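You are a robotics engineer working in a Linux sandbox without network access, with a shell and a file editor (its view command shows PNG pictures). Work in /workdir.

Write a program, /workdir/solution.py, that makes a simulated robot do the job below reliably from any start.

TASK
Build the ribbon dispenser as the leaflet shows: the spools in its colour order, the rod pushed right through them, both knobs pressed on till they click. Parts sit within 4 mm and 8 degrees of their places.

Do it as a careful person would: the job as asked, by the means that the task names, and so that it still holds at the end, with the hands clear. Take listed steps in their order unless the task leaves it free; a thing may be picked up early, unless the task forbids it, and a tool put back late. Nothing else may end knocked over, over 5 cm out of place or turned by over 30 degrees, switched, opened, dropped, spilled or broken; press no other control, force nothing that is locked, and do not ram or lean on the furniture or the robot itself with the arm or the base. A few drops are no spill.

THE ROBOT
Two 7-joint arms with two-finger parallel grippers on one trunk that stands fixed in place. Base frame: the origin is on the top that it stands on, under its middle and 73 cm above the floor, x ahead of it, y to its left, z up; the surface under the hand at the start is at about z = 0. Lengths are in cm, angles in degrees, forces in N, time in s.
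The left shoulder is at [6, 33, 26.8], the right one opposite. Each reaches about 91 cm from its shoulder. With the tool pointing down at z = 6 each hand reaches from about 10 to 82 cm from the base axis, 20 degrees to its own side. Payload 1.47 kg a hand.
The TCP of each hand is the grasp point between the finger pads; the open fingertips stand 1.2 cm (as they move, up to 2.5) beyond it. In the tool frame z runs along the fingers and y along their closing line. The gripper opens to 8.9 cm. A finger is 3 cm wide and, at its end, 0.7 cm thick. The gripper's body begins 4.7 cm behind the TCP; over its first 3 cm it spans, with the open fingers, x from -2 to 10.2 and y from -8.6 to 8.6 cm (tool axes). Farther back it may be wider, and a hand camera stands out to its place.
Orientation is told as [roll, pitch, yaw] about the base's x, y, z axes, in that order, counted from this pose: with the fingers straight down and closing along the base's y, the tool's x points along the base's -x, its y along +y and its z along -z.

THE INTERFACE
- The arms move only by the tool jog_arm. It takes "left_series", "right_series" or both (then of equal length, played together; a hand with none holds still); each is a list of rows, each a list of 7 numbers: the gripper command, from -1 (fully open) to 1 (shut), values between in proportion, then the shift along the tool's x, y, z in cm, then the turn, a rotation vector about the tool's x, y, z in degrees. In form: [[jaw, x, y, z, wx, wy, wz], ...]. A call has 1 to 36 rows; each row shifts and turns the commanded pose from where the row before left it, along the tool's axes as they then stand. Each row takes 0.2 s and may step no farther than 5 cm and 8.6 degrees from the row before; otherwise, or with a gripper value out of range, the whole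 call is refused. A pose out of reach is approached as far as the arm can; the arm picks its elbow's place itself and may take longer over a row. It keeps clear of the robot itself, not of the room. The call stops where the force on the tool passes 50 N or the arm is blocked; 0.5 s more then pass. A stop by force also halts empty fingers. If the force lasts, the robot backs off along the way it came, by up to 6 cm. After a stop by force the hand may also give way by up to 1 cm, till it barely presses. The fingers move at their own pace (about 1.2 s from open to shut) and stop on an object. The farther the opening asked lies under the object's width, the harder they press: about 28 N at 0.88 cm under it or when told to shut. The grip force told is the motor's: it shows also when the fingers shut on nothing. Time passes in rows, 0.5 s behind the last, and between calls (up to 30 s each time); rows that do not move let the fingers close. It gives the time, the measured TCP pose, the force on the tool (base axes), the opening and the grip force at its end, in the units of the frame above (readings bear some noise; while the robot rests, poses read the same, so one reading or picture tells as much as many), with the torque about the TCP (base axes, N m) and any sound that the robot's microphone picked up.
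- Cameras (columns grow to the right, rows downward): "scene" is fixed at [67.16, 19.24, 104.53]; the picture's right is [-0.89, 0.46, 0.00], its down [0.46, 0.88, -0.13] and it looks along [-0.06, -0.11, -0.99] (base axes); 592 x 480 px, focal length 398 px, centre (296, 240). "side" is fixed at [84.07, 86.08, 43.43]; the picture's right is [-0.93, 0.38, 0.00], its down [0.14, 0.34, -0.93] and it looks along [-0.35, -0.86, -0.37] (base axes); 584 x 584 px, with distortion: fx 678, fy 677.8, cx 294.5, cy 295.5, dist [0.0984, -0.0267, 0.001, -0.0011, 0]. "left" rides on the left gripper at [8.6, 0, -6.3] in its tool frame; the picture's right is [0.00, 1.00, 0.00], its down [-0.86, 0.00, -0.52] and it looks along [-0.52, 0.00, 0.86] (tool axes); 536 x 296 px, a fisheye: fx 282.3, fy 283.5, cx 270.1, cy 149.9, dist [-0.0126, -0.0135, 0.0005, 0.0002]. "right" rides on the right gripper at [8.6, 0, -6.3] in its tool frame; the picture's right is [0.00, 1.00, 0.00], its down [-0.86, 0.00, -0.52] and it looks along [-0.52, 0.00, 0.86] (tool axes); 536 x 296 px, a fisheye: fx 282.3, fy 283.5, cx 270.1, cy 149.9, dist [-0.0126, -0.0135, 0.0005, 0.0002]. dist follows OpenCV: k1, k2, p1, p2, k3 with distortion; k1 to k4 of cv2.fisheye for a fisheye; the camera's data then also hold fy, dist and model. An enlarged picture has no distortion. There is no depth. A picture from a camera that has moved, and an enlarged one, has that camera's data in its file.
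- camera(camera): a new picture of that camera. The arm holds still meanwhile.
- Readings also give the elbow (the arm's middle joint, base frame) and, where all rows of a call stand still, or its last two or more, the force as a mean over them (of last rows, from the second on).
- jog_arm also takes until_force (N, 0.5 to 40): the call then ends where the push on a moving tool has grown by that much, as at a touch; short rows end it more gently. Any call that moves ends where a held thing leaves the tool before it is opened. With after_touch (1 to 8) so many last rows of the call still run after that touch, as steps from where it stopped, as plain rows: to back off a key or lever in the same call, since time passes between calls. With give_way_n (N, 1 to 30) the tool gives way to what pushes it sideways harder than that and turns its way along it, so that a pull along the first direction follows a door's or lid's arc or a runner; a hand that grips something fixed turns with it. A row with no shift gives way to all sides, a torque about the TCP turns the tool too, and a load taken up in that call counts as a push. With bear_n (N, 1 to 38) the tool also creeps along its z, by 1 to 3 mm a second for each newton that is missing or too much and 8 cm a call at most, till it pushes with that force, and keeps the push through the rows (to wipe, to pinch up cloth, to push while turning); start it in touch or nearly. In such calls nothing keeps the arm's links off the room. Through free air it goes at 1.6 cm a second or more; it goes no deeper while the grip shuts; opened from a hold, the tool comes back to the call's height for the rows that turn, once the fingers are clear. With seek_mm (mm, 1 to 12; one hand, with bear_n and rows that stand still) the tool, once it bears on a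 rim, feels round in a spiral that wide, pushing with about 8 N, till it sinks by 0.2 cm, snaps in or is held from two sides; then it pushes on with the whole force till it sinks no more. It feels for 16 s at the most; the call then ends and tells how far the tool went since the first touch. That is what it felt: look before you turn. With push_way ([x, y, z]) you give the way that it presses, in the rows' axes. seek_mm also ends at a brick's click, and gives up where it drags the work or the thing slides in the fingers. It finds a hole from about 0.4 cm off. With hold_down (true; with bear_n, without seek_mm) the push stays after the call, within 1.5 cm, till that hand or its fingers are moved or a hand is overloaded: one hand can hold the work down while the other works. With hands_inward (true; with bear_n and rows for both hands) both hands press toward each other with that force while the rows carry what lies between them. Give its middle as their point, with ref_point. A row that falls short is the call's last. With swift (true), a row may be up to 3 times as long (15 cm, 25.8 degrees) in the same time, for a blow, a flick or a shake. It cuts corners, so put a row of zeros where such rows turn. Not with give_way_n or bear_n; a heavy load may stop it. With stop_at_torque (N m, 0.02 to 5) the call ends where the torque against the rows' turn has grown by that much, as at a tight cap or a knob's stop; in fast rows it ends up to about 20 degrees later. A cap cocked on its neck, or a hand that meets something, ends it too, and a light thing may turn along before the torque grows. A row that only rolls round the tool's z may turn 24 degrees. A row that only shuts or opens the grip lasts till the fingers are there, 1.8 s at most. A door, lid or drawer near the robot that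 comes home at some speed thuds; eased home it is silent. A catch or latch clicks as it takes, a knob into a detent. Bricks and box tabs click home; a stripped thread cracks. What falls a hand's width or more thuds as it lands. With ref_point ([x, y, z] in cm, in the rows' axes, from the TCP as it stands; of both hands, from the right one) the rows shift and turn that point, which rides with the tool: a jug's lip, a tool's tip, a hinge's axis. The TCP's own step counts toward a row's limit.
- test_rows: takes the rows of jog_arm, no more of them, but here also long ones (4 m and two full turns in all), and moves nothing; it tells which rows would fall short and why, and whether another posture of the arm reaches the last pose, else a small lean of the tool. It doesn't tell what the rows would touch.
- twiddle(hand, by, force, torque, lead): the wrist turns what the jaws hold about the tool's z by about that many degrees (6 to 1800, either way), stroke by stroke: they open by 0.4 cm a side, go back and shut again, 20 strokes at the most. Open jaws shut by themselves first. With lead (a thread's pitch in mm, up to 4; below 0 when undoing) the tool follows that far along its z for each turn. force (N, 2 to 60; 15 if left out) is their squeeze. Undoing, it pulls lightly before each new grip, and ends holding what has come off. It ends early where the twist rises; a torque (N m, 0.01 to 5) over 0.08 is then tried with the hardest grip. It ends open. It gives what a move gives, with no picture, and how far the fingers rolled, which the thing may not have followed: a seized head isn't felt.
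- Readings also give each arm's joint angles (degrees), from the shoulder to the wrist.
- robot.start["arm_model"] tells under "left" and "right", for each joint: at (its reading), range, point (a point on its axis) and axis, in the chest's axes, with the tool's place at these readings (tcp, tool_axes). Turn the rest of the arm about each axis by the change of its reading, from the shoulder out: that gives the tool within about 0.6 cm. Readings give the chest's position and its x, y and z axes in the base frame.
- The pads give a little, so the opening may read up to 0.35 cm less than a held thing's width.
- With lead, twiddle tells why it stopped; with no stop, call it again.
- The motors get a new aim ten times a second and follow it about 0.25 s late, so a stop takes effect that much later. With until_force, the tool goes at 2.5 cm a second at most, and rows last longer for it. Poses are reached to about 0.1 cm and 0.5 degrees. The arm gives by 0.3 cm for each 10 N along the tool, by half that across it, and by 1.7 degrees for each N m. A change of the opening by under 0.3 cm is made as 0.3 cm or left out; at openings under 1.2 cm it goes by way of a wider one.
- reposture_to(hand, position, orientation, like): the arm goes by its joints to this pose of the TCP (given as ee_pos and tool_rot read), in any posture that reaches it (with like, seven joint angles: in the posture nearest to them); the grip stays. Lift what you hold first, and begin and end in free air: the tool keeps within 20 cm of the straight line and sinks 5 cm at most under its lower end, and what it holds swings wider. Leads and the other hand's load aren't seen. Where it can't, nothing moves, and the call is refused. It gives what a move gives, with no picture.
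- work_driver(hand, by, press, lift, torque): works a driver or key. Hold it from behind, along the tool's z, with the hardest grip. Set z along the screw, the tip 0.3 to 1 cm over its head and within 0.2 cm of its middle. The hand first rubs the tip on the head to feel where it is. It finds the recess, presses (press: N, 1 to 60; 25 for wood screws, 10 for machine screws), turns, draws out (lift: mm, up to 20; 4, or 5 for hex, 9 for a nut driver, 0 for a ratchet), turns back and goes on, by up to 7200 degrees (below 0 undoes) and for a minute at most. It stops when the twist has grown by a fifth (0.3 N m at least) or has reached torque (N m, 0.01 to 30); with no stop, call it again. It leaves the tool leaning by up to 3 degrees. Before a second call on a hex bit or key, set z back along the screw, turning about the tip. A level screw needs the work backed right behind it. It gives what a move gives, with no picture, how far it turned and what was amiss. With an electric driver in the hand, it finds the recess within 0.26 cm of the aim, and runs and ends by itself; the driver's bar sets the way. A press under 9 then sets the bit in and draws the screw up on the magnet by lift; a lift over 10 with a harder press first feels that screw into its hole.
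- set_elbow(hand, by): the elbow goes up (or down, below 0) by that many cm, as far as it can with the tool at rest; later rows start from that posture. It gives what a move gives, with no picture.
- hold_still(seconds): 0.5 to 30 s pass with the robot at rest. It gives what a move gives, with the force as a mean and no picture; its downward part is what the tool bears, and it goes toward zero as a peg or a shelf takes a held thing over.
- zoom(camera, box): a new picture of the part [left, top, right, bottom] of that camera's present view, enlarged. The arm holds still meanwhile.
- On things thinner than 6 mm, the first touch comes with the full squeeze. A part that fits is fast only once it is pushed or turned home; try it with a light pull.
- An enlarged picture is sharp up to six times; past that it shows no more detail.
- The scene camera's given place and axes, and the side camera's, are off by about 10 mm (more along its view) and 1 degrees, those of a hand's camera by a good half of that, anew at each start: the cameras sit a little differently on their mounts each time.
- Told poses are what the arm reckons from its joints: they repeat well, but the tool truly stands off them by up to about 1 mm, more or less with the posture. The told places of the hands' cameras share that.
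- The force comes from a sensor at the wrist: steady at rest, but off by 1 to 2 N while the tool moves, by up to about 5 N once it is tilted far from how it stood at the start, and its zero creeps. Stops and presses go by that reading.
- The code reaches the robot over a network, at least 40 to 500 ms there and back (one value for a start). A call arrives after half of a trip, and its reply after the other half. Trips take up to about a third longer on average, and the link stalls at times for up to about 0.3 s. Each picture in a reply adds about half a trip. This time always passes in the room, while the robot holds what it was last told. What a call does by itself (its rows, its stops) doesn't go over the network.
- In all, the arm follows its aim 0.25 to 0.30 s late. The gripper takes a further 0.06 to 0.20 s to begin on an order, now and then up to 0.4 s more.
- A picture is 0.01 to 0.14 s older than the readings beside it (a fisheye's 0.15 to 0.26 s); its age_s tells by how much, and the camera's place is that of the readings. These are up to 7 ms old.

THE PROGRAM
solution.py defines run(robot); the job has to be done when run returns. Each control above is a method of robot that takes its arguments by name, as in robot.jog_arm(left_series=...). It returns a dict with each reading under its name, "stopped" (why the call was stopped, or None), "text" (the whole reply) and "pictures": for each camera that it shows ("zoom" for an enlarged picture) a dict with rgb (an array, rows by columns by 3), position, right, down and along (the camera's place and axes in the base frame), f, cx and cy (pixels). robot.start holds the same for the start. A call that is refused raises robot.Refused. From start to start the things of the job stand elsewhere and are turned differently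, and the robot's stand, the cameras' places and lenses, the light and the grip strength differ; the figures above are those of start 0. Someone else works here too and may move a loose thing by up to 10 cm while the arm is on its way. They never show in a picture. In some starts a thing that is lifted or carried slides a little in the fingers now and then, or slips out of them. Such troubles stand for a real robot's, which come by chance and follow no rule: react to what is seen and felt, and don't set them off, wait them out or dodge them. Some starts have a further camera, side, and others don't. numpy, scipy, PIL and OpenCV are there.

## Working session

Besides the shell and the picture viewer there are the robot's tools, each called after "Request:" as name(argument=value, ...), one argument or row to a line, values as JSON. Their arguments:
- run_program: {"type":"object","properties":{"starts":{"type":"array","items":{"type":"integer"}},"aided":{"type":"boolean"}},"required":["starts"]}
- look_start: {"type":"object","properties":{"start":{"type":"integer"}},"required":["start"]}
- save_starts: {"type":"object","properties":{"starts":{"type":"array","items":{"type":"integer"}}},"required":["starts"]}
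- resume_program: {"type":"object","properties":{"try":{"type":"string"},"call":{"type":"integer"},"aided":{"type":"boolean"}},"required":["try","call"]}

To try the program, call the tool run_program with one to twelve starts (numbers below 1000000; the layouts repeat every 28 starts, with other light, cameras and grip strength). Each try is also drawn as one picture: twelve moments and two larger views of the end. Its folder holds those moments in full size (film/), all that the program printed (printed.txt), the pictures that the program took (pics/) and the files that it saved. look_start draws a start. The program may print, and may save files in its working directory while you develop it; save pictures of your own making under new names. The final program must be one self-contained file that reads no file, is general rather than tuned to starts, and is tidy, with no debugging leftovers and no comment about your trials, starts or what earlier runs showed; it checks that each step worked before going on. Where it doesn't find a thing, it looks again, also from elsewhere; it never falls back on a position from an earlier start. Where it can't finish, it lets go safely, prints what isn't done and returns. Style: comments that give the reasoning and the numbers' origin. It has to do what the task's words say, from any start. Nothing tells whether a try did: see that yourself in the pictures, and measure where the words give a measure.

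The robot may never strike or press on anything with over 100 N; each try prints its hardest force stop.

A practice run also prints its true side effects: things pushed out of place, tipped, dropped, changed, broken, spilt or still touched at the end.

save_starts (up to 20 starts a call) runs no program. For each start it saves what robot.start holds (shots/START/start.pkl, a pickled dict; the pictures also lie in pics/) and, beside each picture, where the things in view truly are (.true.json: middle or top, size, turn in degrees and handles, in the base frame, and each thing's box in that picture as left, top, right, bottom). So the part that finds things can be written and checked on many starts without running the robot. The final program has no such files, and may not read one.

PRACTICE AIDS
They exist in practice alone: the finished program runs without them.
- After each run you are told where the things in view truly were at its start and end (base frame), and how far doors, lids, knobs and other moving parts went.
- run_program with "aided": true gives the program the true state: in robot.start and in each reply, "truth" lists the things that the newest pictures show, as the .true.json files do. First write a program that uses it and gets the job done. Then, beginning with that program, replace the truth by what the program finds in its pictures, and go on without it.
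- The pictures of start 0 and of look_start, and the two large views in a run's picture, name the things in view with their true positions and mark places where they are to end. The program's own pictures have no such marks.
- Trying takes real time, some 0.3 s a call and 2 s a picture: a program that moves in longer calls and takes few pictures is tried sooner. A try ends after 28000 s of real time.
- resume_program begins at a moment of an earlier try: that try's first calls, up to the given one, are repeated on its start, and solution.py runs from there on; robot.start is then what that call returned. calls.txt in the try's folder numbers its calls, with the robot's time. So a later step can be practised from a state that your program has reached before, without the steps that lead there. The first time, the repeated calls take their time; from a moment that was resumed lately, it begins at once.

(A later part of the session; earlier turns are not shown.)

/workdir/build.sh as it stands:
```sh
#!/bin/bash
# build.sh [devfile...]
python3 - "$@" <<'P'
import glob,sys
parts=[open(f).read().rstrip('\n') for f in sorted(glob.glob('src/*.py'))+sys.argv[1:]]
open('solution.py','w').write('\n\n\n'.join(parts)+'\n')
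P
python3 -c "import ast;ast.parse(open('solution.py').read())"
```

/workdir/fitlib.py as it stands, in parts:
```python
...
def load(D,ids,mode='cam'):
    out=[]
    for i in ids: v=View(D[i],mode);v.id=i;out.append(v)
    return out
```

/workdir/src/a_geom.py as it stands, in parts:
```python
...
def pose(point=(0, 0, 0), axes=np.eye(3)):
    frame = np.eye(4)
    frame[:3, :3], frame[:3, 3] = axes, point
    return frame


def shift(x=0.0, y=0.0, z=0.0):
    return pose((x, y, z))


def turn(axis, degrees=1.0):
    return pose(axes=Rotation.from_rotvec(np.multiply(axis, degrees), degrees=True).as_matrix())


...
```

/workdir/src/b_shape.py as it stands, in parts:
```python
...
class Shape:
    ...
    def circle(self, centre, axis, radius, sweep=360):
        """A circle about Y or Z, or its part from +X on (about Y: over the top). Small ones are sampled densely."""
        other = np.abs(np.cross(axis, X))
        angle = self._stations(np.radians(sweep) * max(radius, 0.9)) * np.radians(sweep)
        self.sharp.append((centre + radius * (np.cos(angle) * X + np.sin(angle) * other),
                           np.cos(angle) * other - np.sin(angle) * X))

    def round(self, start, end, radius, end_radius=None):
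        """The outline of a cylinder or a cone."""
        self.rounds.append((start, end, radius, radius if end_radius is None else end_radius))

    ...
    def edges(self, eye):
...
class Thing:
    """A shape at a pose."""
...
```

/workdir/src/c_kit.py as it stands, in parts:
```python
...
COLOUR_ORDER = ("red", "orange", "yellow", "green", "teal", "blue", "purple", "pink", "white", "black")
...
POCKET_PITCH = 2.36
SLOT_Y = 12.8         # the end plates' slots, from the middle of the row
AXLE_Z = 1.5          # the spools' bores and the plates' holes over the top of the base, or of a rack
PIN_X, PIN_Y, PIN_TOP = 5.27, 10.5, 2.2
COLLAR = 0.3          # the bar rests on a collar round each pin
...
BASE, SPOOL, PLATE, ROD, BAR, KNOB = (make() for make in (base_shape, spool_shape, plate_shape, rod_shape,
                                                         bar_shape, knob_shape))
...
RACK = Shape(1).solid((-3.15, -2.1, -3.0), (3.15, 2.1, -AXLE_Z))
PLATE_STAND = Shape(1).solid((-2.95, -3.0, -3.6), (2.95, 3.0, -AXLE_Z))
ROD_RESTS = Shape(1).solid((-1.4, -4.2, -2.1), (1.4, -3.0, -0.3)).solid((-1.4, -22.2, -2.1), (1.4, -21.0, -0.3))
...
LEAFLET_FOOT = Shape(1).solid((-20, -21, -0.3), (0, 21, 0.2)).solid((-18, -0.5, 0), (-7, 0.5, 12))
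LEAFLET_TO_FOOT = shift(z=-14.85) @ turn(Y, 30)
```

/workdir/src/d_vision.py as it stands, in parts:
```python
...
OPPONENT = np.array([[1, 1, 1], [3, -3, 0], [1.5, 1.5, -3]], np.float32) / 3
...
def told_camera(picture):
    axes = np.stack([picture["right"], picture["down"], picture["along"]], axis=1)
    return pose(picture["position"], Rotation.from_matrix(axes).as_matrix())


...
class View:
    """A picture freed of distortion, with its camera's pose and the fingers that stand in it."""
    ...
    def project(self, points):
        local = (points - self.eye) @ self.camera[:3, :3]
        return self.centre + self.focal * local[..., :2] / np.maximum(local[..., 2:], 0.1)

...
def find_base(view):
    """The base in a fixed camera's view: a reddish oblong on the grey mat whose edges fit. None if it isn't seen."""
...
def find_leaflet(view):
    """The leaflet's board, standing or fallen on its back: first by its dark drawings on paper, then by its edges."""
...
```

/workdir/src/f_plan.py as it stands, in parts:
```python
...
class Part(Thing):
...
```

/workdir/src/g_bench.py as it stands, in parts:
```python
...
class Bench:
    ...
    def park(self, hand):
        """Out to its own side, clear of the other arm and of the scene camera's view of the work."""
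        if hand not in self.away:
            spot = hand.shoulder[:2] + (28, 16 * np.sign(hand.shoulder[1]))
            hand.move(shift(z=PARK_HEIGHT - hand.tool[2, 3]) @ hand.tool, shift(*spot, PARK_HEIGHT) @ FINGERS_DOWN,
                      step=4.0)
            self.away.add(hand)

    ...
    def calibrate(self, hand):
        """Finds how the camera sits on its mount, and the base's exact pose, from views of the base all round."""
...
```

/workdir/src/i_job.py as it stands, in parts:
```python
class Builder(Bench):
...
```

```bash
cd /workdir && cat src/g_bench.py src/i_job.py
```

```text
# --------------------------------------------------------------------------------------------------
# The bench: what stands where, and how the hands get about among it
# --------------------------------------------------------------------------------------------------

PARK_HEIGHT = 38     # the fingertips then clear the leaflet's top edge, 26 cm up, by a hand's width
LINK_RADIUS = 5.0    # of the arm's links and joints
SLAB = Shape(1).solid((-300, -300, -10), (300, 300, 0))


class Bench:
    def __init__(self, robot):
        self.robot = robot
        self.hands = [Hand(robot, side) for side in ("left", "right")]
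        self.away = set()  # the parked hands
        self.mat = Thing(SLAB, shift(z=MAT_HEIGHT))
        self.base, self.leaflet, self.holders, self.parts = None, [], [], []

    def things(self, *but):
        known = [self.base, *self.leaflet, *self.holders, *self.parts]
        return [thing for thing in known if thing is not None and thing.frame is not None and thing not in but]

    # ---- Room to move

    def room(self, tool, opening, *but):
        """How near the gripper comes to anything."""
        skin = apply(tool, gripper_shape(round(opening, 1)).skin)
        return min(thing.distance(skin) for thing in [self.mat, *self.things()] if thing not in but)

    def arm_fits(self, hand, tool):
        """Whether the arm reaches the pose with its links clear of the leaflet, the one tall thing on the bench."""
        joints = hand.posture(tool)
        if joints is None:
            return False
        joints = np.vstack([joints, apply(tool, -16 * Z)])
        spine = np.vstack([np.linspace(a, b, 14) for a, b in zip(joints, joints[1:])])
        return all(thing.distance(spine, upto=8) > LINK_RADIUS for thing in self.leaflet)

    def route(self, hand, target):
        """Up, across and down again, no higher than it takes to clear everything; None if no height does."""
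        start = hand.tool
        for height in np.arange(max(start[2, 3], target[2, 3]), PARK_HEIGHT + 5):
            ends = [shift(z=height - tool[2, 3]) @ tool for tool in (start, target)]
            if all(self.passes(hand, tool) for tool in [ends[0], *hand.between(*ends, 1.5)]):
                return ends
        return None

    def passes(self, hand, tool):
        if hand.load:
            skin = apply(tool @ hand.load.frame, hand.load.shape.skin)
            if min(thing.distance(skin) for thing in [self.mat, *self.things()]) < 1.0:
                return False
        return self.room(tool, hand.width) > 1.0 and (hand.posture(tool) is None or self.arm_fits(hand, tool))

    def travel(self, hand, target, alone=True, descend=True):
        """Brings the hand to the target or over it; the other hand makes way first."""
        for other in self.hands:
            if alone and other is not hand:
                self.park(other)
        ends = self.route(hand, target)
        if ends is None:
            raise Mishap(f"no free way for the {hand.side} hand")
        self.away.discard(hand)
        hand.move(*ends, *[target][:descend], step=2.0 if hand.load else 3.5)

    def park(self, hand):
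        """Out to its own side, clear of the other arm and of the scene camera's view of the work."""
        if hand not in self.away:
            spot = hand.shoulder[:2] + (28, 16 * np.sign(hand.shoulder[1]))
            hand.move(shift(z=PARK_HEIGHT - hand.tool[2, 3]) @ hand.tool, shift(*spot, PARK_HEIGHT) @ FINGERS_DOWN,
                      step=4.0)
            self.away.add(hand)

    def viewpoint(self, hand, point, yaw, pitch, distance):
        """The tool's pose that has the point in the middle of the hand's picture, or None if it has no room there."""
        tool = turn(Z, yaw) @ turn(Y, pitch) @ FINGERS_DOWN
        tool = pose(point - apply(tool @ hand.mount, distance * Z), tool[:3, :3])
        return tool if self.arm_fits(hand, tool) and self.room(tool, hand.width) > 1.5 else None

    # ---- The hands' cameras

    def calibrate(self, hand):
        """Finds how the camera sits on its mount, and the base's exact pose, from views of the base all round."""
        spot, fits = apply(self.base.frame, (1.5, 7, 0)), []
        for roll, pitch, distance in ((0, -10, 27), (0, 0, 19), (-80, 0, 19), (-40, -25, 19), (80, 0, 19), (60, 20, 19)):
            tool = self.viewpoint(hand, spot, heading(spot - hand.shoulder) + roll, pitch, distance)
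            if tool is None:
                continue
            self.travel(hand, tool)
            view = hand.look(apply(self.base.frame, grid((-4, 7), (0, 15), [0])) if fits else None)
            view.grey = hand.grey = mat_hue(view, self.base.frame)
            # The scene camera is up to 4 cm off; two views of a hand's camera disagree by up to 2 cm.
            spins, reach, step = ([0], 2.2, 0.2) if fits else (spread(3, 1.5), 4.5, 0.3)
            offsets = grid(spread(reach, step), spread(reach, step), spread(reach / 1.5, 2.5 * step))
            fit = best_fit(BASE, [self.base.frame @ turn(Z, spin) for spin in spins], offsets, view,
                           (1, 1, 1, 1, 1, 2), self.leaflet, blur=0.2)
            if fit and fit.quality > 0.45:
                fits.append(fit)
                self.base.frame = pose(fit.point) @ turn(Z, heading(fit.frame[:3, 0]))
        if len(fits) < 4:
            raise Mishap(f"the {hand.side} camera doesn't see the base")

        def misses(values):
            self.base.frame, residuals = pose(values[6:9]) @ turn(Z, values[9]), [values[:6]]
            for view, local, pixels, normals, weights, _ in (fit.matches[0] for fit in fits):
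                view.camera = view.tool @ hand.told_mount @ nudge(values[:6])
                residuals.append(weights * ((view.project(apply(self.base.frame, local)) - pixels) * normals).sum(1))
            return np.concatenate(residuals)

        values = np.r_[np.zeros(6), self.base.point, heading(self.base.frame[:3, 0])]
        for _ in range(3):  # with the views in agreement, edges that lie close together are told apart anew
            values = least_squares(misses, values, loss="cauchy", f_scale=1.0).x
            misses(values)
            fits = [Fit(BASE, self.base.frame, [fit.matches[0][0]], (0.003, 0.003, 0.003, 0.01, 0.01, 0.01),
                        self.leaflet, reach=0.06) for fit in fits]
        hand.mount = hand.told_mount @ nudge(values[:6])
        self.mat.frame = shift(z=self.base.point[2] - BASE_HEIGHT)
        log('calib', hand.side, values, [round(float(f.quality), 2) for f in fits])
class Builder(Bench):
    def plan(self, part, goal):
        """The hand, the grasp, and the tool's poses for taking the part and for setting it at the goal."""
        def usable(hand, tool, width, margin):
            return (self.arm_fits(hand, tool) and self.arm_fits(hand, shift(z=5) @ tool)
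                    and self.room(tool, width, part) > 0.15
                    and all(self.room(tool @ shift(z=-back), width + margin, part) > 0.15 for back in (0, 1.5, 3, 5)))

        def options(hand, frames, grasp):
            tools = [frame @ grasp.tool for frame in frames]
            return [(angle_between(tool[:3, 2], -Z) / 10, hand.lean_and_roll(tool)[1], tool) for tool in tools
                    if tool[2, 2] < -0.6 and hand.posture(tool) is not None]

        plans, checked = [], {}
        here, there = part.alike(part.frame), part.alike(goal)
        for hand, grasp in itertools.product(self.hands, part.kind.grasps):
            stretch = np.linalg.norm(part.point - hand.shoulder) / 20
            for pick, place in itertools.product(options(hand, here, grasp), options(hand, there, grasp)):
                cost = (grasp.cost + stretch + pick[0] + place[0] + abs(pick[1] - place[1]) / 120
                        + (max(abs(pick[1]), abs(place[1])) / 150) ** 4)
                if part.kind is KNOBS:
                    cost -= place[2][:3, 0] @ self.base.frame[:3, 0]
                if part.kind is SPOOLS:
                    cost -= 0.1 * place[2][:3, 0] @ self.base.frame[:3, 1]
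                if part.kind is RODS:
                    cost += place[2][:3, 0] @ self.base.frame[:3, 1]
                plans.append((cost, hand, grasp, pick[2], place[2]))
        for cost, hand, grasp, pick, place in sorted(plans, key=lambda plan: plan[0]):
            for tool, margin in ((place, 0.8), (pick, 1.2)):
                if id(tool) not in checked:
                    checked[id(tool)] = usable(hand, tool, grasp.width, margin)
                if not checked[id(tool)]:
                    break
            else:
                log('plan', part.name, hand.side, round(cost, 2), hand.lean_and_roll(pick), hand.lean_and_roll(place), len(plans), len(checked))
                return hand, grasp, pick, place
        raise Mishap(f"no grasp for the {part.name}")

    def measure(self, hand, part):
        view = hand.look(apply(part.frame, part.shape.skin * 1.0)[::3][:, None].__add__(grid((-1, 1), (-1, 1), [0])).reshape(-1, 3))
        fit = best_fit(part.shape, [part.frame], grid(spread(1.0, 0.1), spread(1.0, 0.1), spread(0.4, 0.2)), view,
                       (0.5, 0.5, 0.5, 0.3, 0.3, 3), self.things(part), pivot=pose(part.point), blur=0.08)
        log('measure', part.name, fit and (round(float(fit.quality), 2), fit.point, difference(part.frame, fit.frame)))
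        if not fit or fit.quality < 0.4:
            raise Mishap(f"the {part.name} isn't where it was")
        part.frame = fit.frame

    def measure_load(self, hand, with_base):
        load = hand.load
        points = apply(hand.tool @ load.frame, load.shape.skin)
        points = np.vstack([points, apply(hand.tool, grid((-1, 5 if with_base else 2), (-3, 3), (0, 5)))])
        view = hand.look(points)
        held = hand.tool @ load.frame
        pivot = hand.tool @ shift(z=1.5)
        frames = [pivot @ turn(Y, a) @ inverse(pivot) @ held for a in spread(12, 3)]
        offsets = grid(spread(1.0, 0.1), [0], spread(1.0, 0.1)) @ hand.tool[:3, :3].T
        fit = best_fit(load.shape, frames, offsets, view, (0.3, 0.05, 0.3, 0.3, 3, 0.3), self.things(), pivot=pivot, blur=0.06)
        log(' load', fit and (round(float(fit.quality), 2), difference(pivot, fit.frame @ inverse(held) @ pivot)), hand.width, hand.force)
        if not fit or fit.quality < 0.4:
            raise Mishap("load unseen")
        load.frame = inverse(hand.tool) @ fit.frame
        if with_base:
            base = Fit(BASE, self.base.frame, [view], (0.03, 0.03, 0.002, 0.001, 0.001, 0.01), [fit, *self.things(self.base)], reach=0.1)
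            log(' base', round(float(base.quality), 2), base.count, difference(self.base.frame, base.frame))
            return base.frame if base.quality > 0.5 else self.base.frame
        return view

    def pick(self, hand, part, grasp, tool):
        hand.opening = grasp.width + 1.2
        self.travel(hand, shift(z=5) @ tool)
        before = part.frame
        self.measure(hand, part)
        tool = part.nearest_alike(part.frame, before) @ inverse(before) @ tool
        hand.move(tool @ shift(z=-3.5))
        r = hand.feel(tool, 8, 0.5)
        hand.settle(tool)
        log(' at', r['stopped'], difference(tool, hand.tool), hand.force)
        hand.set_opening(grasp.width - 1.0)
        log(' grip', hand.width, hand.force)
        if abs(hand.width - grasp.width + 0.15) > 0.35:
            raise Mishap("missed")
        hand.load, part.frame = Thing(part.shape, inverse(hand.tool) @ part.frame), None
        hand.move(shift(z=2.5) @ hand.tool, step=0.6)

    def tool_for(self, hand, part, goal, near):
        return part.nearest_alike(goal, near @ hand.load.frame) @ inverse(hand.load.frame)

    def put(self, part, seat):
        goal = self.base.frame @ seat
        hand, grasp, tool, place = self.plan(part, goal)
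        self.pick(hand, part, grasp, tool)
        if part.kind is RODS:
            out = shift(y=ROD_LENGTH + 1.5)
            place = self.tool_for(hand, part, goal @ out, place)
            self.measure_load(hand, False)
            self.travel(hand, place)
            view = self.measure_load(hand, False)
            helper = next(h for h in self.hands if h is not hand)
            spot = apply(goal, 2 * Y)
            tools = [self.viewpoint(helper, spot, heading(goal[:3, 0]) + yaw, 20, 22) for yaw in (0, -30, 180, 210)]
            self.travel(helper, next(t for t in tools if t is not None), alone=False)
            other = helper.look(apply(goal, grid((-3, 3), (-3, 10), (-2, 2))))
            held = hand.tool @ hand.load.frame
            fit = Fit(ROD, held, [view, other], (0.1, 0.05, 0.1, 0.1, 1, 0.3), self.things(), reach=0.4, pivot=hand.tool)
            log(' rod', fit.quality, apply(inverse(goal), apply(held, -ROD_LENGTH * Y)), apply(inverse(goal), apply(fit.frame, -ROD_LENGTH * Y)))
            hand.load.frame = inverse(hand.tool) @ fit.frame
            self.park(helper)
            hand.settle(self.tool_for(hand, part, goal @ out, place))
            for y, step in ((ROD_LENGTH - 2, 0.25), (3, 0.5), (-0.1, 0.2)):
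                place = self.tool_for(hand, part, goal @ shift(y=y), place)
                r = hand.feel(place, 10, step)
                log(' push', r['stopped'], difference(place, hand.tool), hand.force)
                if r['stopped']: raise Mishap('rod stuck')
        else:
            self.travel(hand, shift(z=part.kind.hover + 1) @ place, descend=False)
            self.measure_load(hand, False)
            hand.move(shift(z=part.kind.hover) @ self.tool_for(hand, part, goal, place), step=1)
            goal = self.measure_load(hand, True) @ seat
            place = self.tool_for(hand, part, goal, place)
            hand.settle(shift(z=part.kind.hover) @ place)
            log(' hover', difference(shift(z=part.kind.hover) @ place, hand.tool))
            r = hand.feel(place, 8, 0.2)
            log(' down', r['stopped'], difference(place, hand.tool), hand.force)
            if part.kind is KNOBS:
                r = hand.jog(np.zeros((10, 6)), bear_n=36)
                log(' press', r['stopped'], difference(place, hand.tool), hand.force)
            elif r['stopped']: raise Mishap('blocked')
        part.frame, hand.load = hand.tool @ hand.load.frame, None
        hand.set_opening(grasp.width + 0.8)
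        hand.move(hand.tool @ shift(z=-5), step=1.5)
        self.measure(hand, part)
        log(' OFF', part.name, part.off(goal), apply(inverse(goal), part.point))
```

View /workdir/start0/pics/000_scene.png

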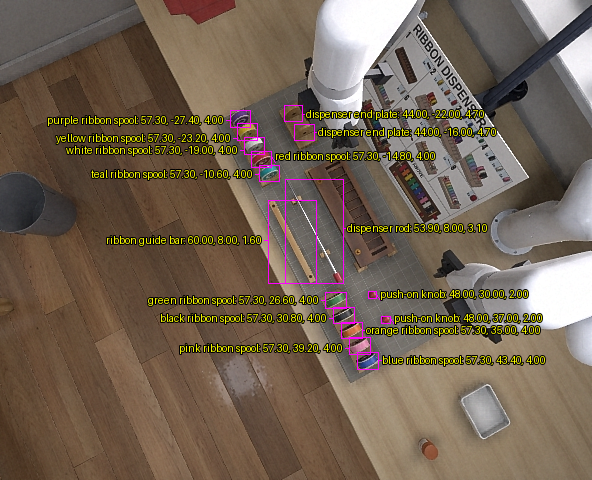

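```bash
cd /workdir && cat probe.py; ls shots/2 shots/2/pics; python3 -c "
import json
for t in json.load(open('shots/2/pics/000_scene.true.json')): print(t)" 2>&1 | head -50; ls runs
```

```text
import pickle
np.set_printoptions(suppress=True,precision=2,linewidth=200)
def aim(hand, point, yaw, pitch, distance):
    tool = turn(Z, yaw) @ turn(Y, pitch) @ FINGERS_DOWN
    return pose(point - apply(tool @ hand.mount, distance * Z), tool[:3, :3])
def calibrate(hand, base):
    spot = apply(base, (1.5, 7, 0)); bearing = heading(spot - hand.shoulder); fits = []
    for roll, pitch, distance in ((0, -10, 27), (0, 0, 17), (-80, 0, 17), (80, 0, 17), (40, -25, 18), (40, 20, 17)):
        if hand.posture(aim(hand, spot, bearing + roll, pitch, distance)) is None: print('skip'); continue
        hand.move(aim(hand, spot, bearing + roll, pitch, distance))
        view = hand.look(apply(base, grid((-4, 7), (0, 15), (0,))) if fits else None)
        view.grey = hand.grey = mat_hue(view, base)
        if fits: frames, offsets = [base], grid(spread(1.8, .2), spread(1.8, .2), spread(.8,.4))
        else: frames, offsets = [base @ turn(Z, a) for a in spread(3, 1.5)], grid(spread(4.5, .3), spread(4.5, .3), spread(3, .75))
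        fit = best_fit(BASE, frames, offsets, view, (1, 1, 1, 1, 1, 2), blur=0.2)
        print(hand.side, round(fit.quality, 2), np.round(difference(pose(), fit.frame), 2), np.round(hand.grey,2), hand.last_joint, hand.lean_and_roll(hand.tool)[1])
        fits.append(fit); base = fit.frame
    def misses(v):
        out = []
        for fit in fits:
            view, local, pixels, normals, weights, _ = fit.matches[0]
            view.camera = view.tool @ hand.told_mount @ nudge(v[:6])
            out.append(weights * ((view.project(apply(pose(v[6:9]) @ turn(Z, v[9]), local)) - pixels) * normals).sum(1))
        return np.concatenate(out)
    r = least_squares(misses, np.r_[np.zeros(6), base[:3, 3], heading(base[:3, 0])], loss='soft_l1', f_scale=.5)
    print(np.round(r.x, 3), np.median(np.abs(r.fun)))
    hand.mount = hand.told_mount @ nudge(r.x[:6])
    return pose(r.x[6:9]) @ turn(Z, r.x[9])
def run(robot):
    H = [Hand(robot, s) for s in ('left', 'right')]
    def park(h):
        h.move(pose([*h.tool[:2, 3], 38], h.tool[:3, :3]), pose([36, h.shoulder[1] * 1.3, 38]) @ FINGERS_DOWN)
    for h in H: park(h)
    p = robot.camera(camera='scene')['pictures']['scene']
    base = find_base(View(p, told_camera(p))).frame
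    D = [('scene',p,told_camera(p))]
    p = robot.camera(camera='side')['pictures']['side'];D.append(('side',p,told_camera(p)))
    h = H[0]
    base = calibrate(h, base)
    for P, yaw, pitch, d in (((-20, -10, 12), 90, 35, 55), ((-15, -10, 12), 50, 30, 48), ((-25, -10, 12), 100, 35, 55), ((-10, -10, 12), 70, 35, 40)):
        t = aim(h, apply(base, P), heading(base[:3, 0]) + yaw, pitch, d);print(t[:3,3])
        try: h.move(pose([*h.tool[:2, 3], 35], h.tool[:3, :3]), t)
        except Mishap as e: print(e)
        v = h.look(); D.append(('hand',robot.camera(camera='left')['pictures']['left'], v.camera))
    pickle.dump((base, D), open('L.pkl', 'wb'))
shots/2:
pics
start.pkl

shots/2/pics:
000_left.json
000_left.png
000_left.true.json
000_right.json
000_right.png
000_right.true.json
000_scene.json
000_scene.png
000_scene.true.json
000_side.json
000_side.png
000_side.true.json
time_s
things
003_start2
004_start2
005_start2
006_start2
008_start3
009_start3
```

```bash
cd /workdir && python3 -c "
import json
for t in json.load(open('shots/2/pics/000_scene.true.json'))['things']: print(str(t)[:260])" 2>&1 | head -50
```

```text
{'name': 'dispenser end plate', 'centre': [44.0, -32.0, 4.7], 'size': [0.6, 5.6, 6.4], 'yaw': 90.0, 'tilt': 0, 'foot_top_z': [1.6, 7.9], 'box': [131, 153, 145, 187]}
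{'name': 'dispenser end plate', 'centre': [44.0, -26.0, 4.7], 'size': [0.6, 5.6, 6.4], 'yaw': 90.0, 'tilt': 0, 'foot_top_z': [1.6, 7.9], 'box': [164, 157, 176, 191]}
{'name': 'red ribbon spool', 'centre': [57.2, -24.8, 4.0], 'size': [1.8, 5.0, 5.0], 'yaw': 90.0, 'tilt': 6, 'foot_top_z': [1.3, 6.7], 'box': [153, 228, 172, 257]}
{'name': 'orange ribbon spool', 'centre': [57.3, 25.0, 4.0], 'size': [1.8, 5.0, 5.0], 'yaw': 90.0, 'tilt': 6, 'foot_top_z': [1.3, 6.7], 'box': [431, 264, 448, 293]}
{'name': 'yellow ribbon spool', 'centre': [57.2, -33.2, 4.0], 'size': [1.8, 5.0, 5.0], 'yaw': 90.0, 'tilt': 6, 'foot_top_z': [1.3, 6.7], 'box': [107, 222, 127, 251]}
{'name': 'green ribbon spool', 'centre': [57.3, 16.6, 4.0], 'size': [1.8, 5.0, 5.0], 'yaw': 90.0, 'tilt': 6, 'foot_top_z': [1.3, 6.7], 'box': [384, 258, 400, 287]}
{'name': 'teal ribbon spool', 'centre': [57.2, -20.6, 4.0], 'size': [1.8, 5.0, 5.0], 'yaw': 90.0, 'tilt': 6, 'foot_top_z': [1.3, 6.7], 'box': [177, 231, 194, 260]}
{'name': 'blue ribbon spool', 'centre': [57.3, 33.4, 4.0], 'size': [1.8, 5.0, 5.0], 'yaw': 90.0, 'tilt': 6, 'foot_top_z': [1.3, 6.7], 'box': [478, 270, 496, 299]}
{'name': 'purple ribbon spool', 'centre': [57.2, -37.4, 4.0], 'size': [1.8, 5.0, 5.0], 'yaw': 90.0, 'tilt': 6, 'foot_top_z': [1.3, 6.7], 'box': [83, 219, 104, 248]}
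{'name': 'pink ribbon spool', 'centre': [57.3, 29.2, 4.0], 'size': [1.8, 5.0, 5.0], 'yaw': 90.0, 'tilt': 6, 'foot_top_z': [1.3, 6.7], 'box': [454, 267, 472, 296]}
{'name': 'white ribbon spool', 'centre': [57.2, -29.0, 4.0], 'size': [1.8, 5.0, 5.0], 'yaw': 90.0, 'tilt': 6, 'foot_top_z': [1.3, 6.7], 'box': [130, 225, 149, 254]}
{'name': 'black ribbon spool', 'centre': [57.3, 20.8, 4.0], 'size': [1.8, 5.0, 5.0], 'yaw': 90.0, 'tilt': 6, 'foot_top_z': [1.3, 6.7], 'box': [407, 261, 424, 290]}
{'name': 'dispenser rod', 'centre': [53.9, -2.1, 3.1], 'size': [30.3, 1.8, 1.8], 'yaw': 90.0, 'tilt': 9, 'foot_top_z': [2.1, 4.1], 'box': [208, 231, 374, 258]}
{'name': 'ribbon guide bar', 'centre': [60.0, -2.0, 1.6], 'size': [24.0, 1.6, 1.0], 'yaw': 90.0, 'tilt': 0, 'foot_top_z': [1.1, 2.1], 'box': [220, 263, 352, 290]}
{'name': 'push-on knob', 'centre': [48.0, 20.0, 2.0], 'size': [1.8, 1.8, 1.7], 'yaw': 90.0, 'tilt': 0, 'foot_top_z': [1.1, 2.8], 'box': [406, 224, 417, 236]}
{'name': 'push-on knob', 'centre': [48.0, 27.0, 2.0], 'size': [1.8, 1.8, 1.7], 'yaw': 90.0, 'tilt': 0, 'foot_top_z': [1.1, 2.8], 'box': [443, 229, 455, 241]}
```

```bash
cd /workdir && cat > devlog.py <<'E'
import pickle, time, traceback
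np.set_printoptions(suppress=True, precision=2, linewidth=250)
_LOG = open('log.txt', 'w')
def log(*a):
    print(*[round(float(x), 2) if isinstance(x, (float, np.floating)) else x for x in a], file=_LOG, flush=True)
class Spy:
    def __init__(s, robot):
        s.r = robot; s.start = robot.start; s.Refused = robot.Refused; s.n = 0; s.truth = None; s.t = 0; s.pics = 0
    def __getattr__(s, name):
        f = getattr(s.r, name)
        def call(**k):
            r = f(**k); s.n += 1; s.t = r.get('t', s.t)
            if r.get('truth'): s.truth = r['truth']
            if r.get('pictures'): s.pics += 1
            extra = [l for l in r['text'].split('\n') if not any(l.startswith(p) for p in ('t:', 'left_', 'right_', 'chest', 'truth'))]
            if not r.get('pictures') and (r.get('stopped') or len(extra) > 0): log('   #%d' % s.n, name, r.get('stopped'), '|', ' / '.join(extra)[:300])
            return r
        return call
def save_view(view, things, name, screens=()):
    im = np.exp(view.image @ np.linalg.inv(OPPONENT.T)) - 12
    im = np.ascontiguousarray(np.clip(im * 200 / np.percentile(im, 97), 0, 255).astype(np.uint8)[..., ::-1])
    for t in things:
        P, n = view.edges(t, screens)
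        for p in view.project(P): cv2.circle(im, tuple(np.round(p * 8).astype(int)), 8, (0, 255, 0), -1, cv2.LINE_AA, 3)
    cv2.imwrite(name + '.jpg', im)
E
cat > dev_aided.py <<'E'
def run(robot):
    robot = Spy(robot)
    b = Builder(robot)
    for h in b.hands: b.park(h)
    p = robot.camera(camera='scene')['pictures']['scene']
    truth = robot.truth
    if isinstance(truth, dict): log(truth.keys()); truth = truth.get('things') or truth['scene']
    v = View(p, told_camera(p))
    b.base = Thing(BASE, find_base(v).frame)
    board = find_leaflet(v)
    b.leaflet = [board, Thing(LEAFLET_FOOT, board.frame @ LEAFLET_TO_FOOT)]
    log('leaflet', board.point, board.quality)
    for t in truth:
        n = t['name']; f = pose(t['centre']) @ turn(Z, t['yaw'] - 90)
        if 'spool' in n: b.parts.append(Part(SPOOLS, n.split()[0], f)); b.holders.append(Thing(RACK, f))
        elif 'plate' in n: f = f @ shift(z=-.1); b.parts.append(Part(PLATES, 'plate', f)); b.holders.append(Thing(PLATE_STAND, f))
        elif 'rod' in n: f = f @ shift(y=12.65); b.parts.append(Part(RODS, 'rod', f)); b.holders.append(Thing(ROD_RESTS, f))
        elif 'bar' in n: b.parts.append(Part(BARS, 'bar', f))
        elif 'knob' in n: b.parts.append(Part(KNOBS, 'knob', f @ shift(z=-.9)))
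    for h in b.hands: b.calibrate(h)
    named = lambda n: [p for p in b.parts if p.name == n]
    jobs = [(named(c)[0], shift(0, (i - 4.5) * POCKET_PITCH, AXLE_Z)) for i, c in enumerate(COLOUR_ORDER)]
    jobs += [(p, shift(0, s * SLOT_Y, AXLE_Z)) for p, s in zip(named('plate'), (-1, 1))]
    jobs += [(named('rod')[0], shift(0, SLOT_Y + .3, AXLE_Z)), (named('bar')[0], shift(PIN_X, 0, COLLAR + .5))]
    jobs += [(p, shift(PIN_X, s * PIN_Y, COLLAR + 1)) for p, s in zip(named('knob'), (-1, 1))]
    for part, seat in jobs:
        log('==', part.name, 'call', robot.n, 't', robot.t)
        try: b.put(part, seat)
        except Mishap as e:
            log('MISHAP', e); print(part.name, e)
            if any(h.load for h in b.hands): return
    for h in b.hands: b.park(h)
E
./build.sh devlog.py dev_aided.py
```

```text
(no output)
```

Request:
run_program(
  starts=[2],
  aided=true,
)

```text
start 2: the program ran to its end; ended at 318 s after 183 calls; force stops 0; side effects: rb blue is still touched; picture: runs/010_start2/film.png
truly, at the start (base frame, cm): dispenser end plate middle [44.0, -32.0, 4.7], turned 90.0 degrees; dispenser end plate middle [44.0, -26.0, 4.7], turned 90.0 degrees; red ribbon spool middle [57.2, -24.8, 4.0], turned 90.0 degrees; orange ribbon spool middle [57.3, 25.0, 4.0], turned 90.0 degrees; yellow ribbon spool middle [57.2, -33.2, 4.0], turned 90.0 degrees; green ribbon spool middle [57.3, 16.6, 4.0], turned 90.0 degrees; teal ribbon spool middle [57.2, -20.6, 4.0], turned 90.0 degrees; blue ribbon spool middle [57.3, 33.4, 4.0], turned 90.0 degrees; purple ribbon spool middle [57.2, -37.4, 4.0], turned 90.0 degrees; pink ribbon spool middle [57.3, 29.2, 4.0], turned 90.0 degrees; white ribbon spool middle [57.2,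 -29.0, 4.0], turned 90.0 degrees; black ribbon spool middle [57.3, 20.8, 4.0], turned 90.0 degrees; dispenser rod middle [53.9, -2.1, 3.1], turned 90.0 degrees; ribbon guide bar middle [60.0, -2.0, 1.6], turned 90.0 degrees; push-on knob middle [48.0, 20.0, 2.0], turned 90.0 degrees; push-on knob middle [48.0, 27.0, 2.0], turned 90.0 degrees
truly, at the end (base frame, cm): dispenser end plate middle [44.0, -32.0, 4.7], turned 90.0 degrees; dispenser end plate middle [44.0, -26.0, 4.7], turned 90.0 degrees; red ribbon spool middle [41.1, -12.6, 4.8], turned 90.0 degrees; orange ribbon spool middle [41.1, -10.3, 4.8], turned 89.0 degrees; yellow ribbon spool middle [41.1, -7.9, 4.8], turned 90.0 degrees; green ribbon spool middle [40.8, -5.5, 4.8], turned 90.0 degrees; teal ribbon spool middle [40.9, -3.2, 4.8], turned 90.0 degrees; blue ribbon spool middle [41.0, -0.8, 4.8], turned 89.0 degrees; purple ribbon spool middle [57.2, -37.4, 4.0], turned 90.0 degrees; pink ribbon spool middle [57.3, 29.2, 4.0], turned 90.0 degrees; white ribbon spool middle [57.2, -29.0, 4.0], turned 90.0 degrees; black ribbon spool middle [57.3, 20.8, 4.0], turned 90.0 degrees; dispenser rod middle [53.9, -2.1, 3.1], turned 90.0 degrees; ribbon guide bar middle [60.0, -2.0, 1.6], turned 90.0 degrees; push-on knob middle [48.0, 20.0, 2.0], turned 90.0 degrees; push-on knob middle [48.0, 27.0, 2.0], turned 90.0 degrees
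blue blocked
```

```bash
cd /workdir && cut -c1-330 runs/010_start2/log.txt | head -120
```

```text
   #3 jog_arm None | left joints allow a turn about the tool's z of: [230.0, -280.0]
   #4 jog_arm None | right joints allow a turn about the tool's z of: [280.0, -230.0]
leaflet [23.36 -1.83 11.49] 0.85
   #6 jog_arm None | left joints allow a turn about the tool's z of: [170.0, -170.0]
   #7 jog_arm None | left joints allow a turn about the tool's z of: [170.0, -170.0]
   #10 jog_arm None | left joints allow a turn about the tool's z of: [210.0, -170.0]
   #13 jog_arm None | left joints allow a turn about the tool's z of: [140.0, -250.0]
   #16 jog_arm None | left joints allow a turn about the tool's z of: [90.0, -260.0]
   #19 jog_arm None | left joints allow a turn about the tool's z of: [290.0, -90.0]
   #22 jog_arm None | left joints allow a turn about the tool's z of: [260.0, -130.0]
calib left [ 0.42  0.13 -0.46  0.5   0.36 -0.21 41.02 -2.03  3.58  0.3 ] [0.76, 0.81, 0.83, 0.64, 0.82, 0.83]
   #25 jog_arm None | left joints allow a turn about the tool's z of: [230.0, -280.0]
   #26 jog_arm None | right joints allow a turn about the tool's z of: [170.0, -210.0]
   #29 jog_arm None | right joints allow a turn about the tool's z of: [180.0, -210.0]
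   #32 jog_arm None | right joints allow a turn about the tool's z of: [100.0, -290.0]
   #35 jog_arm None | right joints allow a turn about the tool's z of: [90.0, -260.0]
   #38 jog_arm None | right joints allow a turn about the tool's z of: [260.0, -130.0]
   #41 jog_arm None | right joints allow a turn about the tool's z of: [260.0, -150.0]
calib right [ 0.    0.27  0.82  0.05 -0.29  0.17 40.99 -2.    3.36 -0.21] [0.72, 0.82, 0.83, 0.86, 0.83, 0.82]
== red call 43 t 80.7
plan red right 2.99 (array([ 0., -0.,  0.]), np.float64(80.46866048623457)) (array([ 0., -0.,  0.]), np.float64(59.0818855651041)) 22556 2
   #44 jog_arm None | right joints allow a turn about the tool's z of: [290.0, -130.0]
measure red (0.87, array([ 57.25, -24.77,   4.07]), array([ 0.05,  0.03,  0.07, -0.03, -0.  , -0.24]))
   #47 jog_arm None | right joints allow a turn about the tool's z of: [290.0, -130.0]
   #48 jog_arm None | right joints allow a turn about the tool's z of: [290.0, -130.0]
   #49 jog_arm None | right joints allow a turn about the tool's z of: [290.0, -130.0]
   #50 jog_arm None | right joints allow a turn about the tool's z of: [290.0, -130.0]
   #51 jog_arm None | right joints allow a turn about the tool's z of: [290.0, -130.0]
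 at None [ 0.02 -0.03  0.04  0.1   0.03  0.06] [ 0.   0.2 -0.1]
   #52 jog_arm None | right joints allow a turn about the tool's z of: [290.0, -130.0]
 grip 4.96 [-0.1  0.2  0.3]
   #53 jog_arm None | right joints allow a turn about the tool's z of: [290.0, -130.0]
   #54 jog_arm None | right joints allow a turn about the tool's z of: [230.0, -110.0]
 load (0.88, array([-0.03, -0.03,  0.  ,  0.  , -0.04,  0.04])) 4.96 [-0.1  0.2 -0.1]
   #57 jog_arm None | right joints allow a turn about the tool's z of: [230.0, -120.0]
 load (0.89, array([-0.01,  0.  ,  0.  ,  0.  ,  0.04,  0.02])) 4.96 [ 0.   0.2 -0.1]
 base 0.81 248 [ 0.05 -0.01 -0.    0.    0.    0.  ]
   #60 jog_arm None | right joints allow a turn about the tool's z of: [230.0, -120.0]
   #61 jog_arm None | right joints allow a turn about the tool's z of: [230.0, -120.0]
   #62 jog_arm None | right joints allow a turn about the tool's z of: [230.0, -120.0]
 hover [-0.01  0.    0.04  0.3  -0.13  0.09]
   #63 jog_arm None | right joints allow a turn about the tool's z of: [230.0, -120.0]
 down None [ 0.04  0.03 -0.05 -0.2  -0.13  0.09] [-0.1  0.  -0.1]
   #64 jog_arm None | right joints allow a turn about the tool's z of: [230.0, -120.0]
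   #65 jog_arm None | right joints allow a turn about the tool's z of: [230.0, -110.0]
measure red (0.86, array([ 41.14, -12.53,   4.91]), array([ 0.1 ,  0.06,  0.  ,  0.03, -0.  , -0.03]))
 OFF red (np.float64(0.1754079276378965), np.float64(0.15867974767889553)) [0.14 0.1  0.05]
== orange call 67 t 115.8
plan orange left 3.37 (array([ 0., -0.,  0.]), np.float64(-81.57651115839063)) (array([ 0., -0.,  0.]), np.float64(-39.424401311792764)) 20246 4
   #68 jog_arm None | right joints allow a turn about the tool's z of: [280.0, -230.0]
   #69 jog_arm None | left joints allow a turn about the tool's z of: [100.0, -290.0]
measure orange (0.85, array([57.26, 24.92,  4.33]), array([-0.04, -0.08,  0.33,  0.02, -0.  ,  0.34]))
   #72 jog_arm None | left joints allow a turn about the tool's z of: [130.0, -290.0]
   #73 jog_arm None | left joints allow a turn about the tool's z of: [130.0, -290.0]
   #74 jog_arm None | left joints allow a turn about the tool's z of: [130.0, -290.0]
   #75 jog_arm None | left joints allow a turn about the tool's z of: [130.0, -290.0]
   #76 jog_arm None | left joints allow a turn about the tool's z of: [130.0, -290.0]
 at None [ 0.06 -0.06  0.04  0.2   0.02  0.34] [0.  0.  0.1]
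   #77 jog_arm None | left joints allow a turn about the tool's z of: [130.0, -290.0]
 grip 4.96 [0.2 0.4 0.6]
   #78 jog_arm None | left joints allow a turn about the tool's z of: [130.0, -290.0]
   #79 jog_arm None | left joints allow a turn about the tool's z of: [170.0, -220.0]
 load (0.86, array([ 0.05, -0.08,  0.03, -0.01,  0.12, -0.07])) 4.96 [ 0.2  0.4 -0.1]
   #82 jog_arm None | left joints allow a turn about the tool's z of: [170.0, -250.0]
 load (0.8, array([-0.02, -0.  ,  0.  ,  0.  , -0.17,  0.  ])) 4.96 [0.  0.1 0.1]
 base 0.46 238 [-0.    0.01  0.   -0.    0.   -0.  ]
   #85 jog_arm None | left joints allow a turn about the tool's z of: [170.0, -250.0]
   #86 jog_arm None | left joints allow a turn about the tool's z of: [170.0, -250.0]
   #87 jog_arm None | left joints allow a turn about the tool's z of: [170.0, -250.0]
 hover [ 0.04  0.05  0.02 -0.1   0.13 -0.01]
   #88 jog_arm None | left joints allow a turn about the tool's z of: [170.0, -250.0]
 down None [ 0.05 -0.07 -0.25 -0.1   0.03 -0.02] [-2.   2.6  6.3]
   #89 jog_arm None | left joints allow a turn about the tool's z of: [170.0, -250.0]
   #90 jog_arm None | left joints allow a turn about the tool's z of: [170.0, -220.0]
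measure orange (0.85, array([ 41.06, -10.32,   5.13]), array([ 0.03, -0.  ,  0.03,  0.07, -0.  ,  0.02]))
 OFF orange (np.float64(0.29809325718678376), np.float64(0.05652910457033672)) [ 0.09 -0.06  0.28]
== yellow call 92 t 160.3
plan yellow right 3.13 (array([ 0., -0.,  0.]), np.float64(89.77496356267085)) (array([ 0., -0.,  0.]), np.float64(53.7164901625201)) 20242 2
   #93 jog_arm None | left joints allow a turn about the tool's z of: [230.0, -280.0]
   #94 jog_arm None | right joints allow a turn about the tool's z of: [300.0, -90.0]
measure yellow (0.86, array([ 57.22, -33.17,   4.09]), array([ 0.02,  0.03,  0.09, -0.04, -0.  , -0.23]))
   #97 jog_arm None | right joints allow a turn about the tool's z of: [300.0, -90.0]
   #98 jog_arm None | right joints allow a turn about the tool's z of: [300.0, -120.0]
   #99 jog_arm None | right joints allow a turn about the tool's z of: [300.0, -120.0]
   #100 jog_arm None | right joints allow a turn about the tool's z of: [300.0, -120.0]
   #101 jog_arm None | right joints allow a turn about the tool's z of: [300.0, -120.0]
 at None [-0.01  0.04  0.01 -0.1   0.04  0.07] [0.1 0.  0. ]
   #102 jog_arm None | right joints allow a turn about the tool's z of: [300.0, -120.0]
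 grip 4.96 [ 0.  -0.1 -0.1]
   #103 jog_arm None | right joints allow a turn about the tool's z of: [300.0, -120.0]
   #104 jog_arm None | right joints allow a turn about the tool's z of: [220.0, -120.0]
 load (0.87, array([-0.06,  0.02,  0.03,  0.  ,  0.03,  0.02])) 4.96 [ 0.  -0.1 -0.1]
   #107 jog_arm None | right joints allow a turn about the tool's z of: [230.0, -130.0]
 load (0.9, array([-0.  ,  0.  , -0.  , -0.  ,  0.03,  0.  ])) 4.96 [ 0.1 -0.1 -0.1]
 base 0.82 217 [ 0.04 -0.01  0.   -0.   -0.    0.  ]
   #110 jog_arm None | right joints allow a turn about the tool's z of: [230.0, -130.0]
   #111 jog_arm None | right joints allow a turn about the tool's z of: [230.0, -130.0]
   #112 jog_arm None | right joints allow a turn about the tool's z of: [230.0, -130.0]
 hover [-0.01  0.03 -0.02 -0.1   0.02 -0.45]
   #113 jog_arm None | right joints allow a turn about the tool's z of: [230.0, -130.0]
 down None [ 0.02  0.07 -0.02  0.4  -0.08  0.05] [ 0.   0.  -0.3]
   #114 jog_arm None | right joints allow a turn about the tool's z of: [230.0, -130.0]
   #115 jog_arm None | right joints allow a turn about the tool's z of: [220.0, -120.0]
measure yellow (0.89, array([41.04, -7.87,  4.89]), array([-0.03,  0.03,  0.01, -0.02,  0.  , -0.14]))
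 OFF yellow (np.float64(0.06225805973178874), np.float64(0.21381065610774333)) [0.03 0.04 0.03]
== green call 117 t 201.3
plan green left 3.33 (array([ 0., -0.,  0.]), np.float64(-72.6832522428573)) (array([ 0., -0.,  0.]), np.float64(-42.74426850618036)) 23716 4
   #118 jog_arm None | right joints allow a turn about the tool's z of: [280.0, -230.0]
   #119 jog_arm None | left joints allow a turn about the tool's z of: [110.0, -280.0]
measure green (0.86, array([57.24, 16.54,  4.31]), array([-0.06, -0.06,  0.31,  0.01,  0.  ,  0.33]))
   #122 jog_arm None | left joints allow a turn about the tool's z of: [110.0, -280.0]
   #123 jog_arm None | left joints allow a turn about the tool's z of: [140.0, -280.0]
 at None [ 0.01  0.01 -0.02  0.2   0.01 -0.07] [0.1 0.4 0.5]
   #124 jog_arm None | left joints allow a turn about the tool's z of: [140.0, -280.0]
 grip 4.96 [0.3 0.5 0.1]
   #125 jog_arm None | left joints allow a turn about the tool's z of: [110.0, -280.0]
   #126 jog_arm None | left joints allow a turn about the tool's z of: [140.0, -220.0]
 load (0.86, array([-0.01, -0.05,  0.01, -0.  ,  0.12, -0.17])) 4.96 [0.2 0.5 0.1]
   #129 jog_arm None | left joints allow a turn about the tool's z of: [170.0, -260.0]
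 load (0.78, array([-0.02, -0.  ,  0.01,  0.  , -0.23, -0.05])) 4.96 [0.1 0.2 0.1]
```

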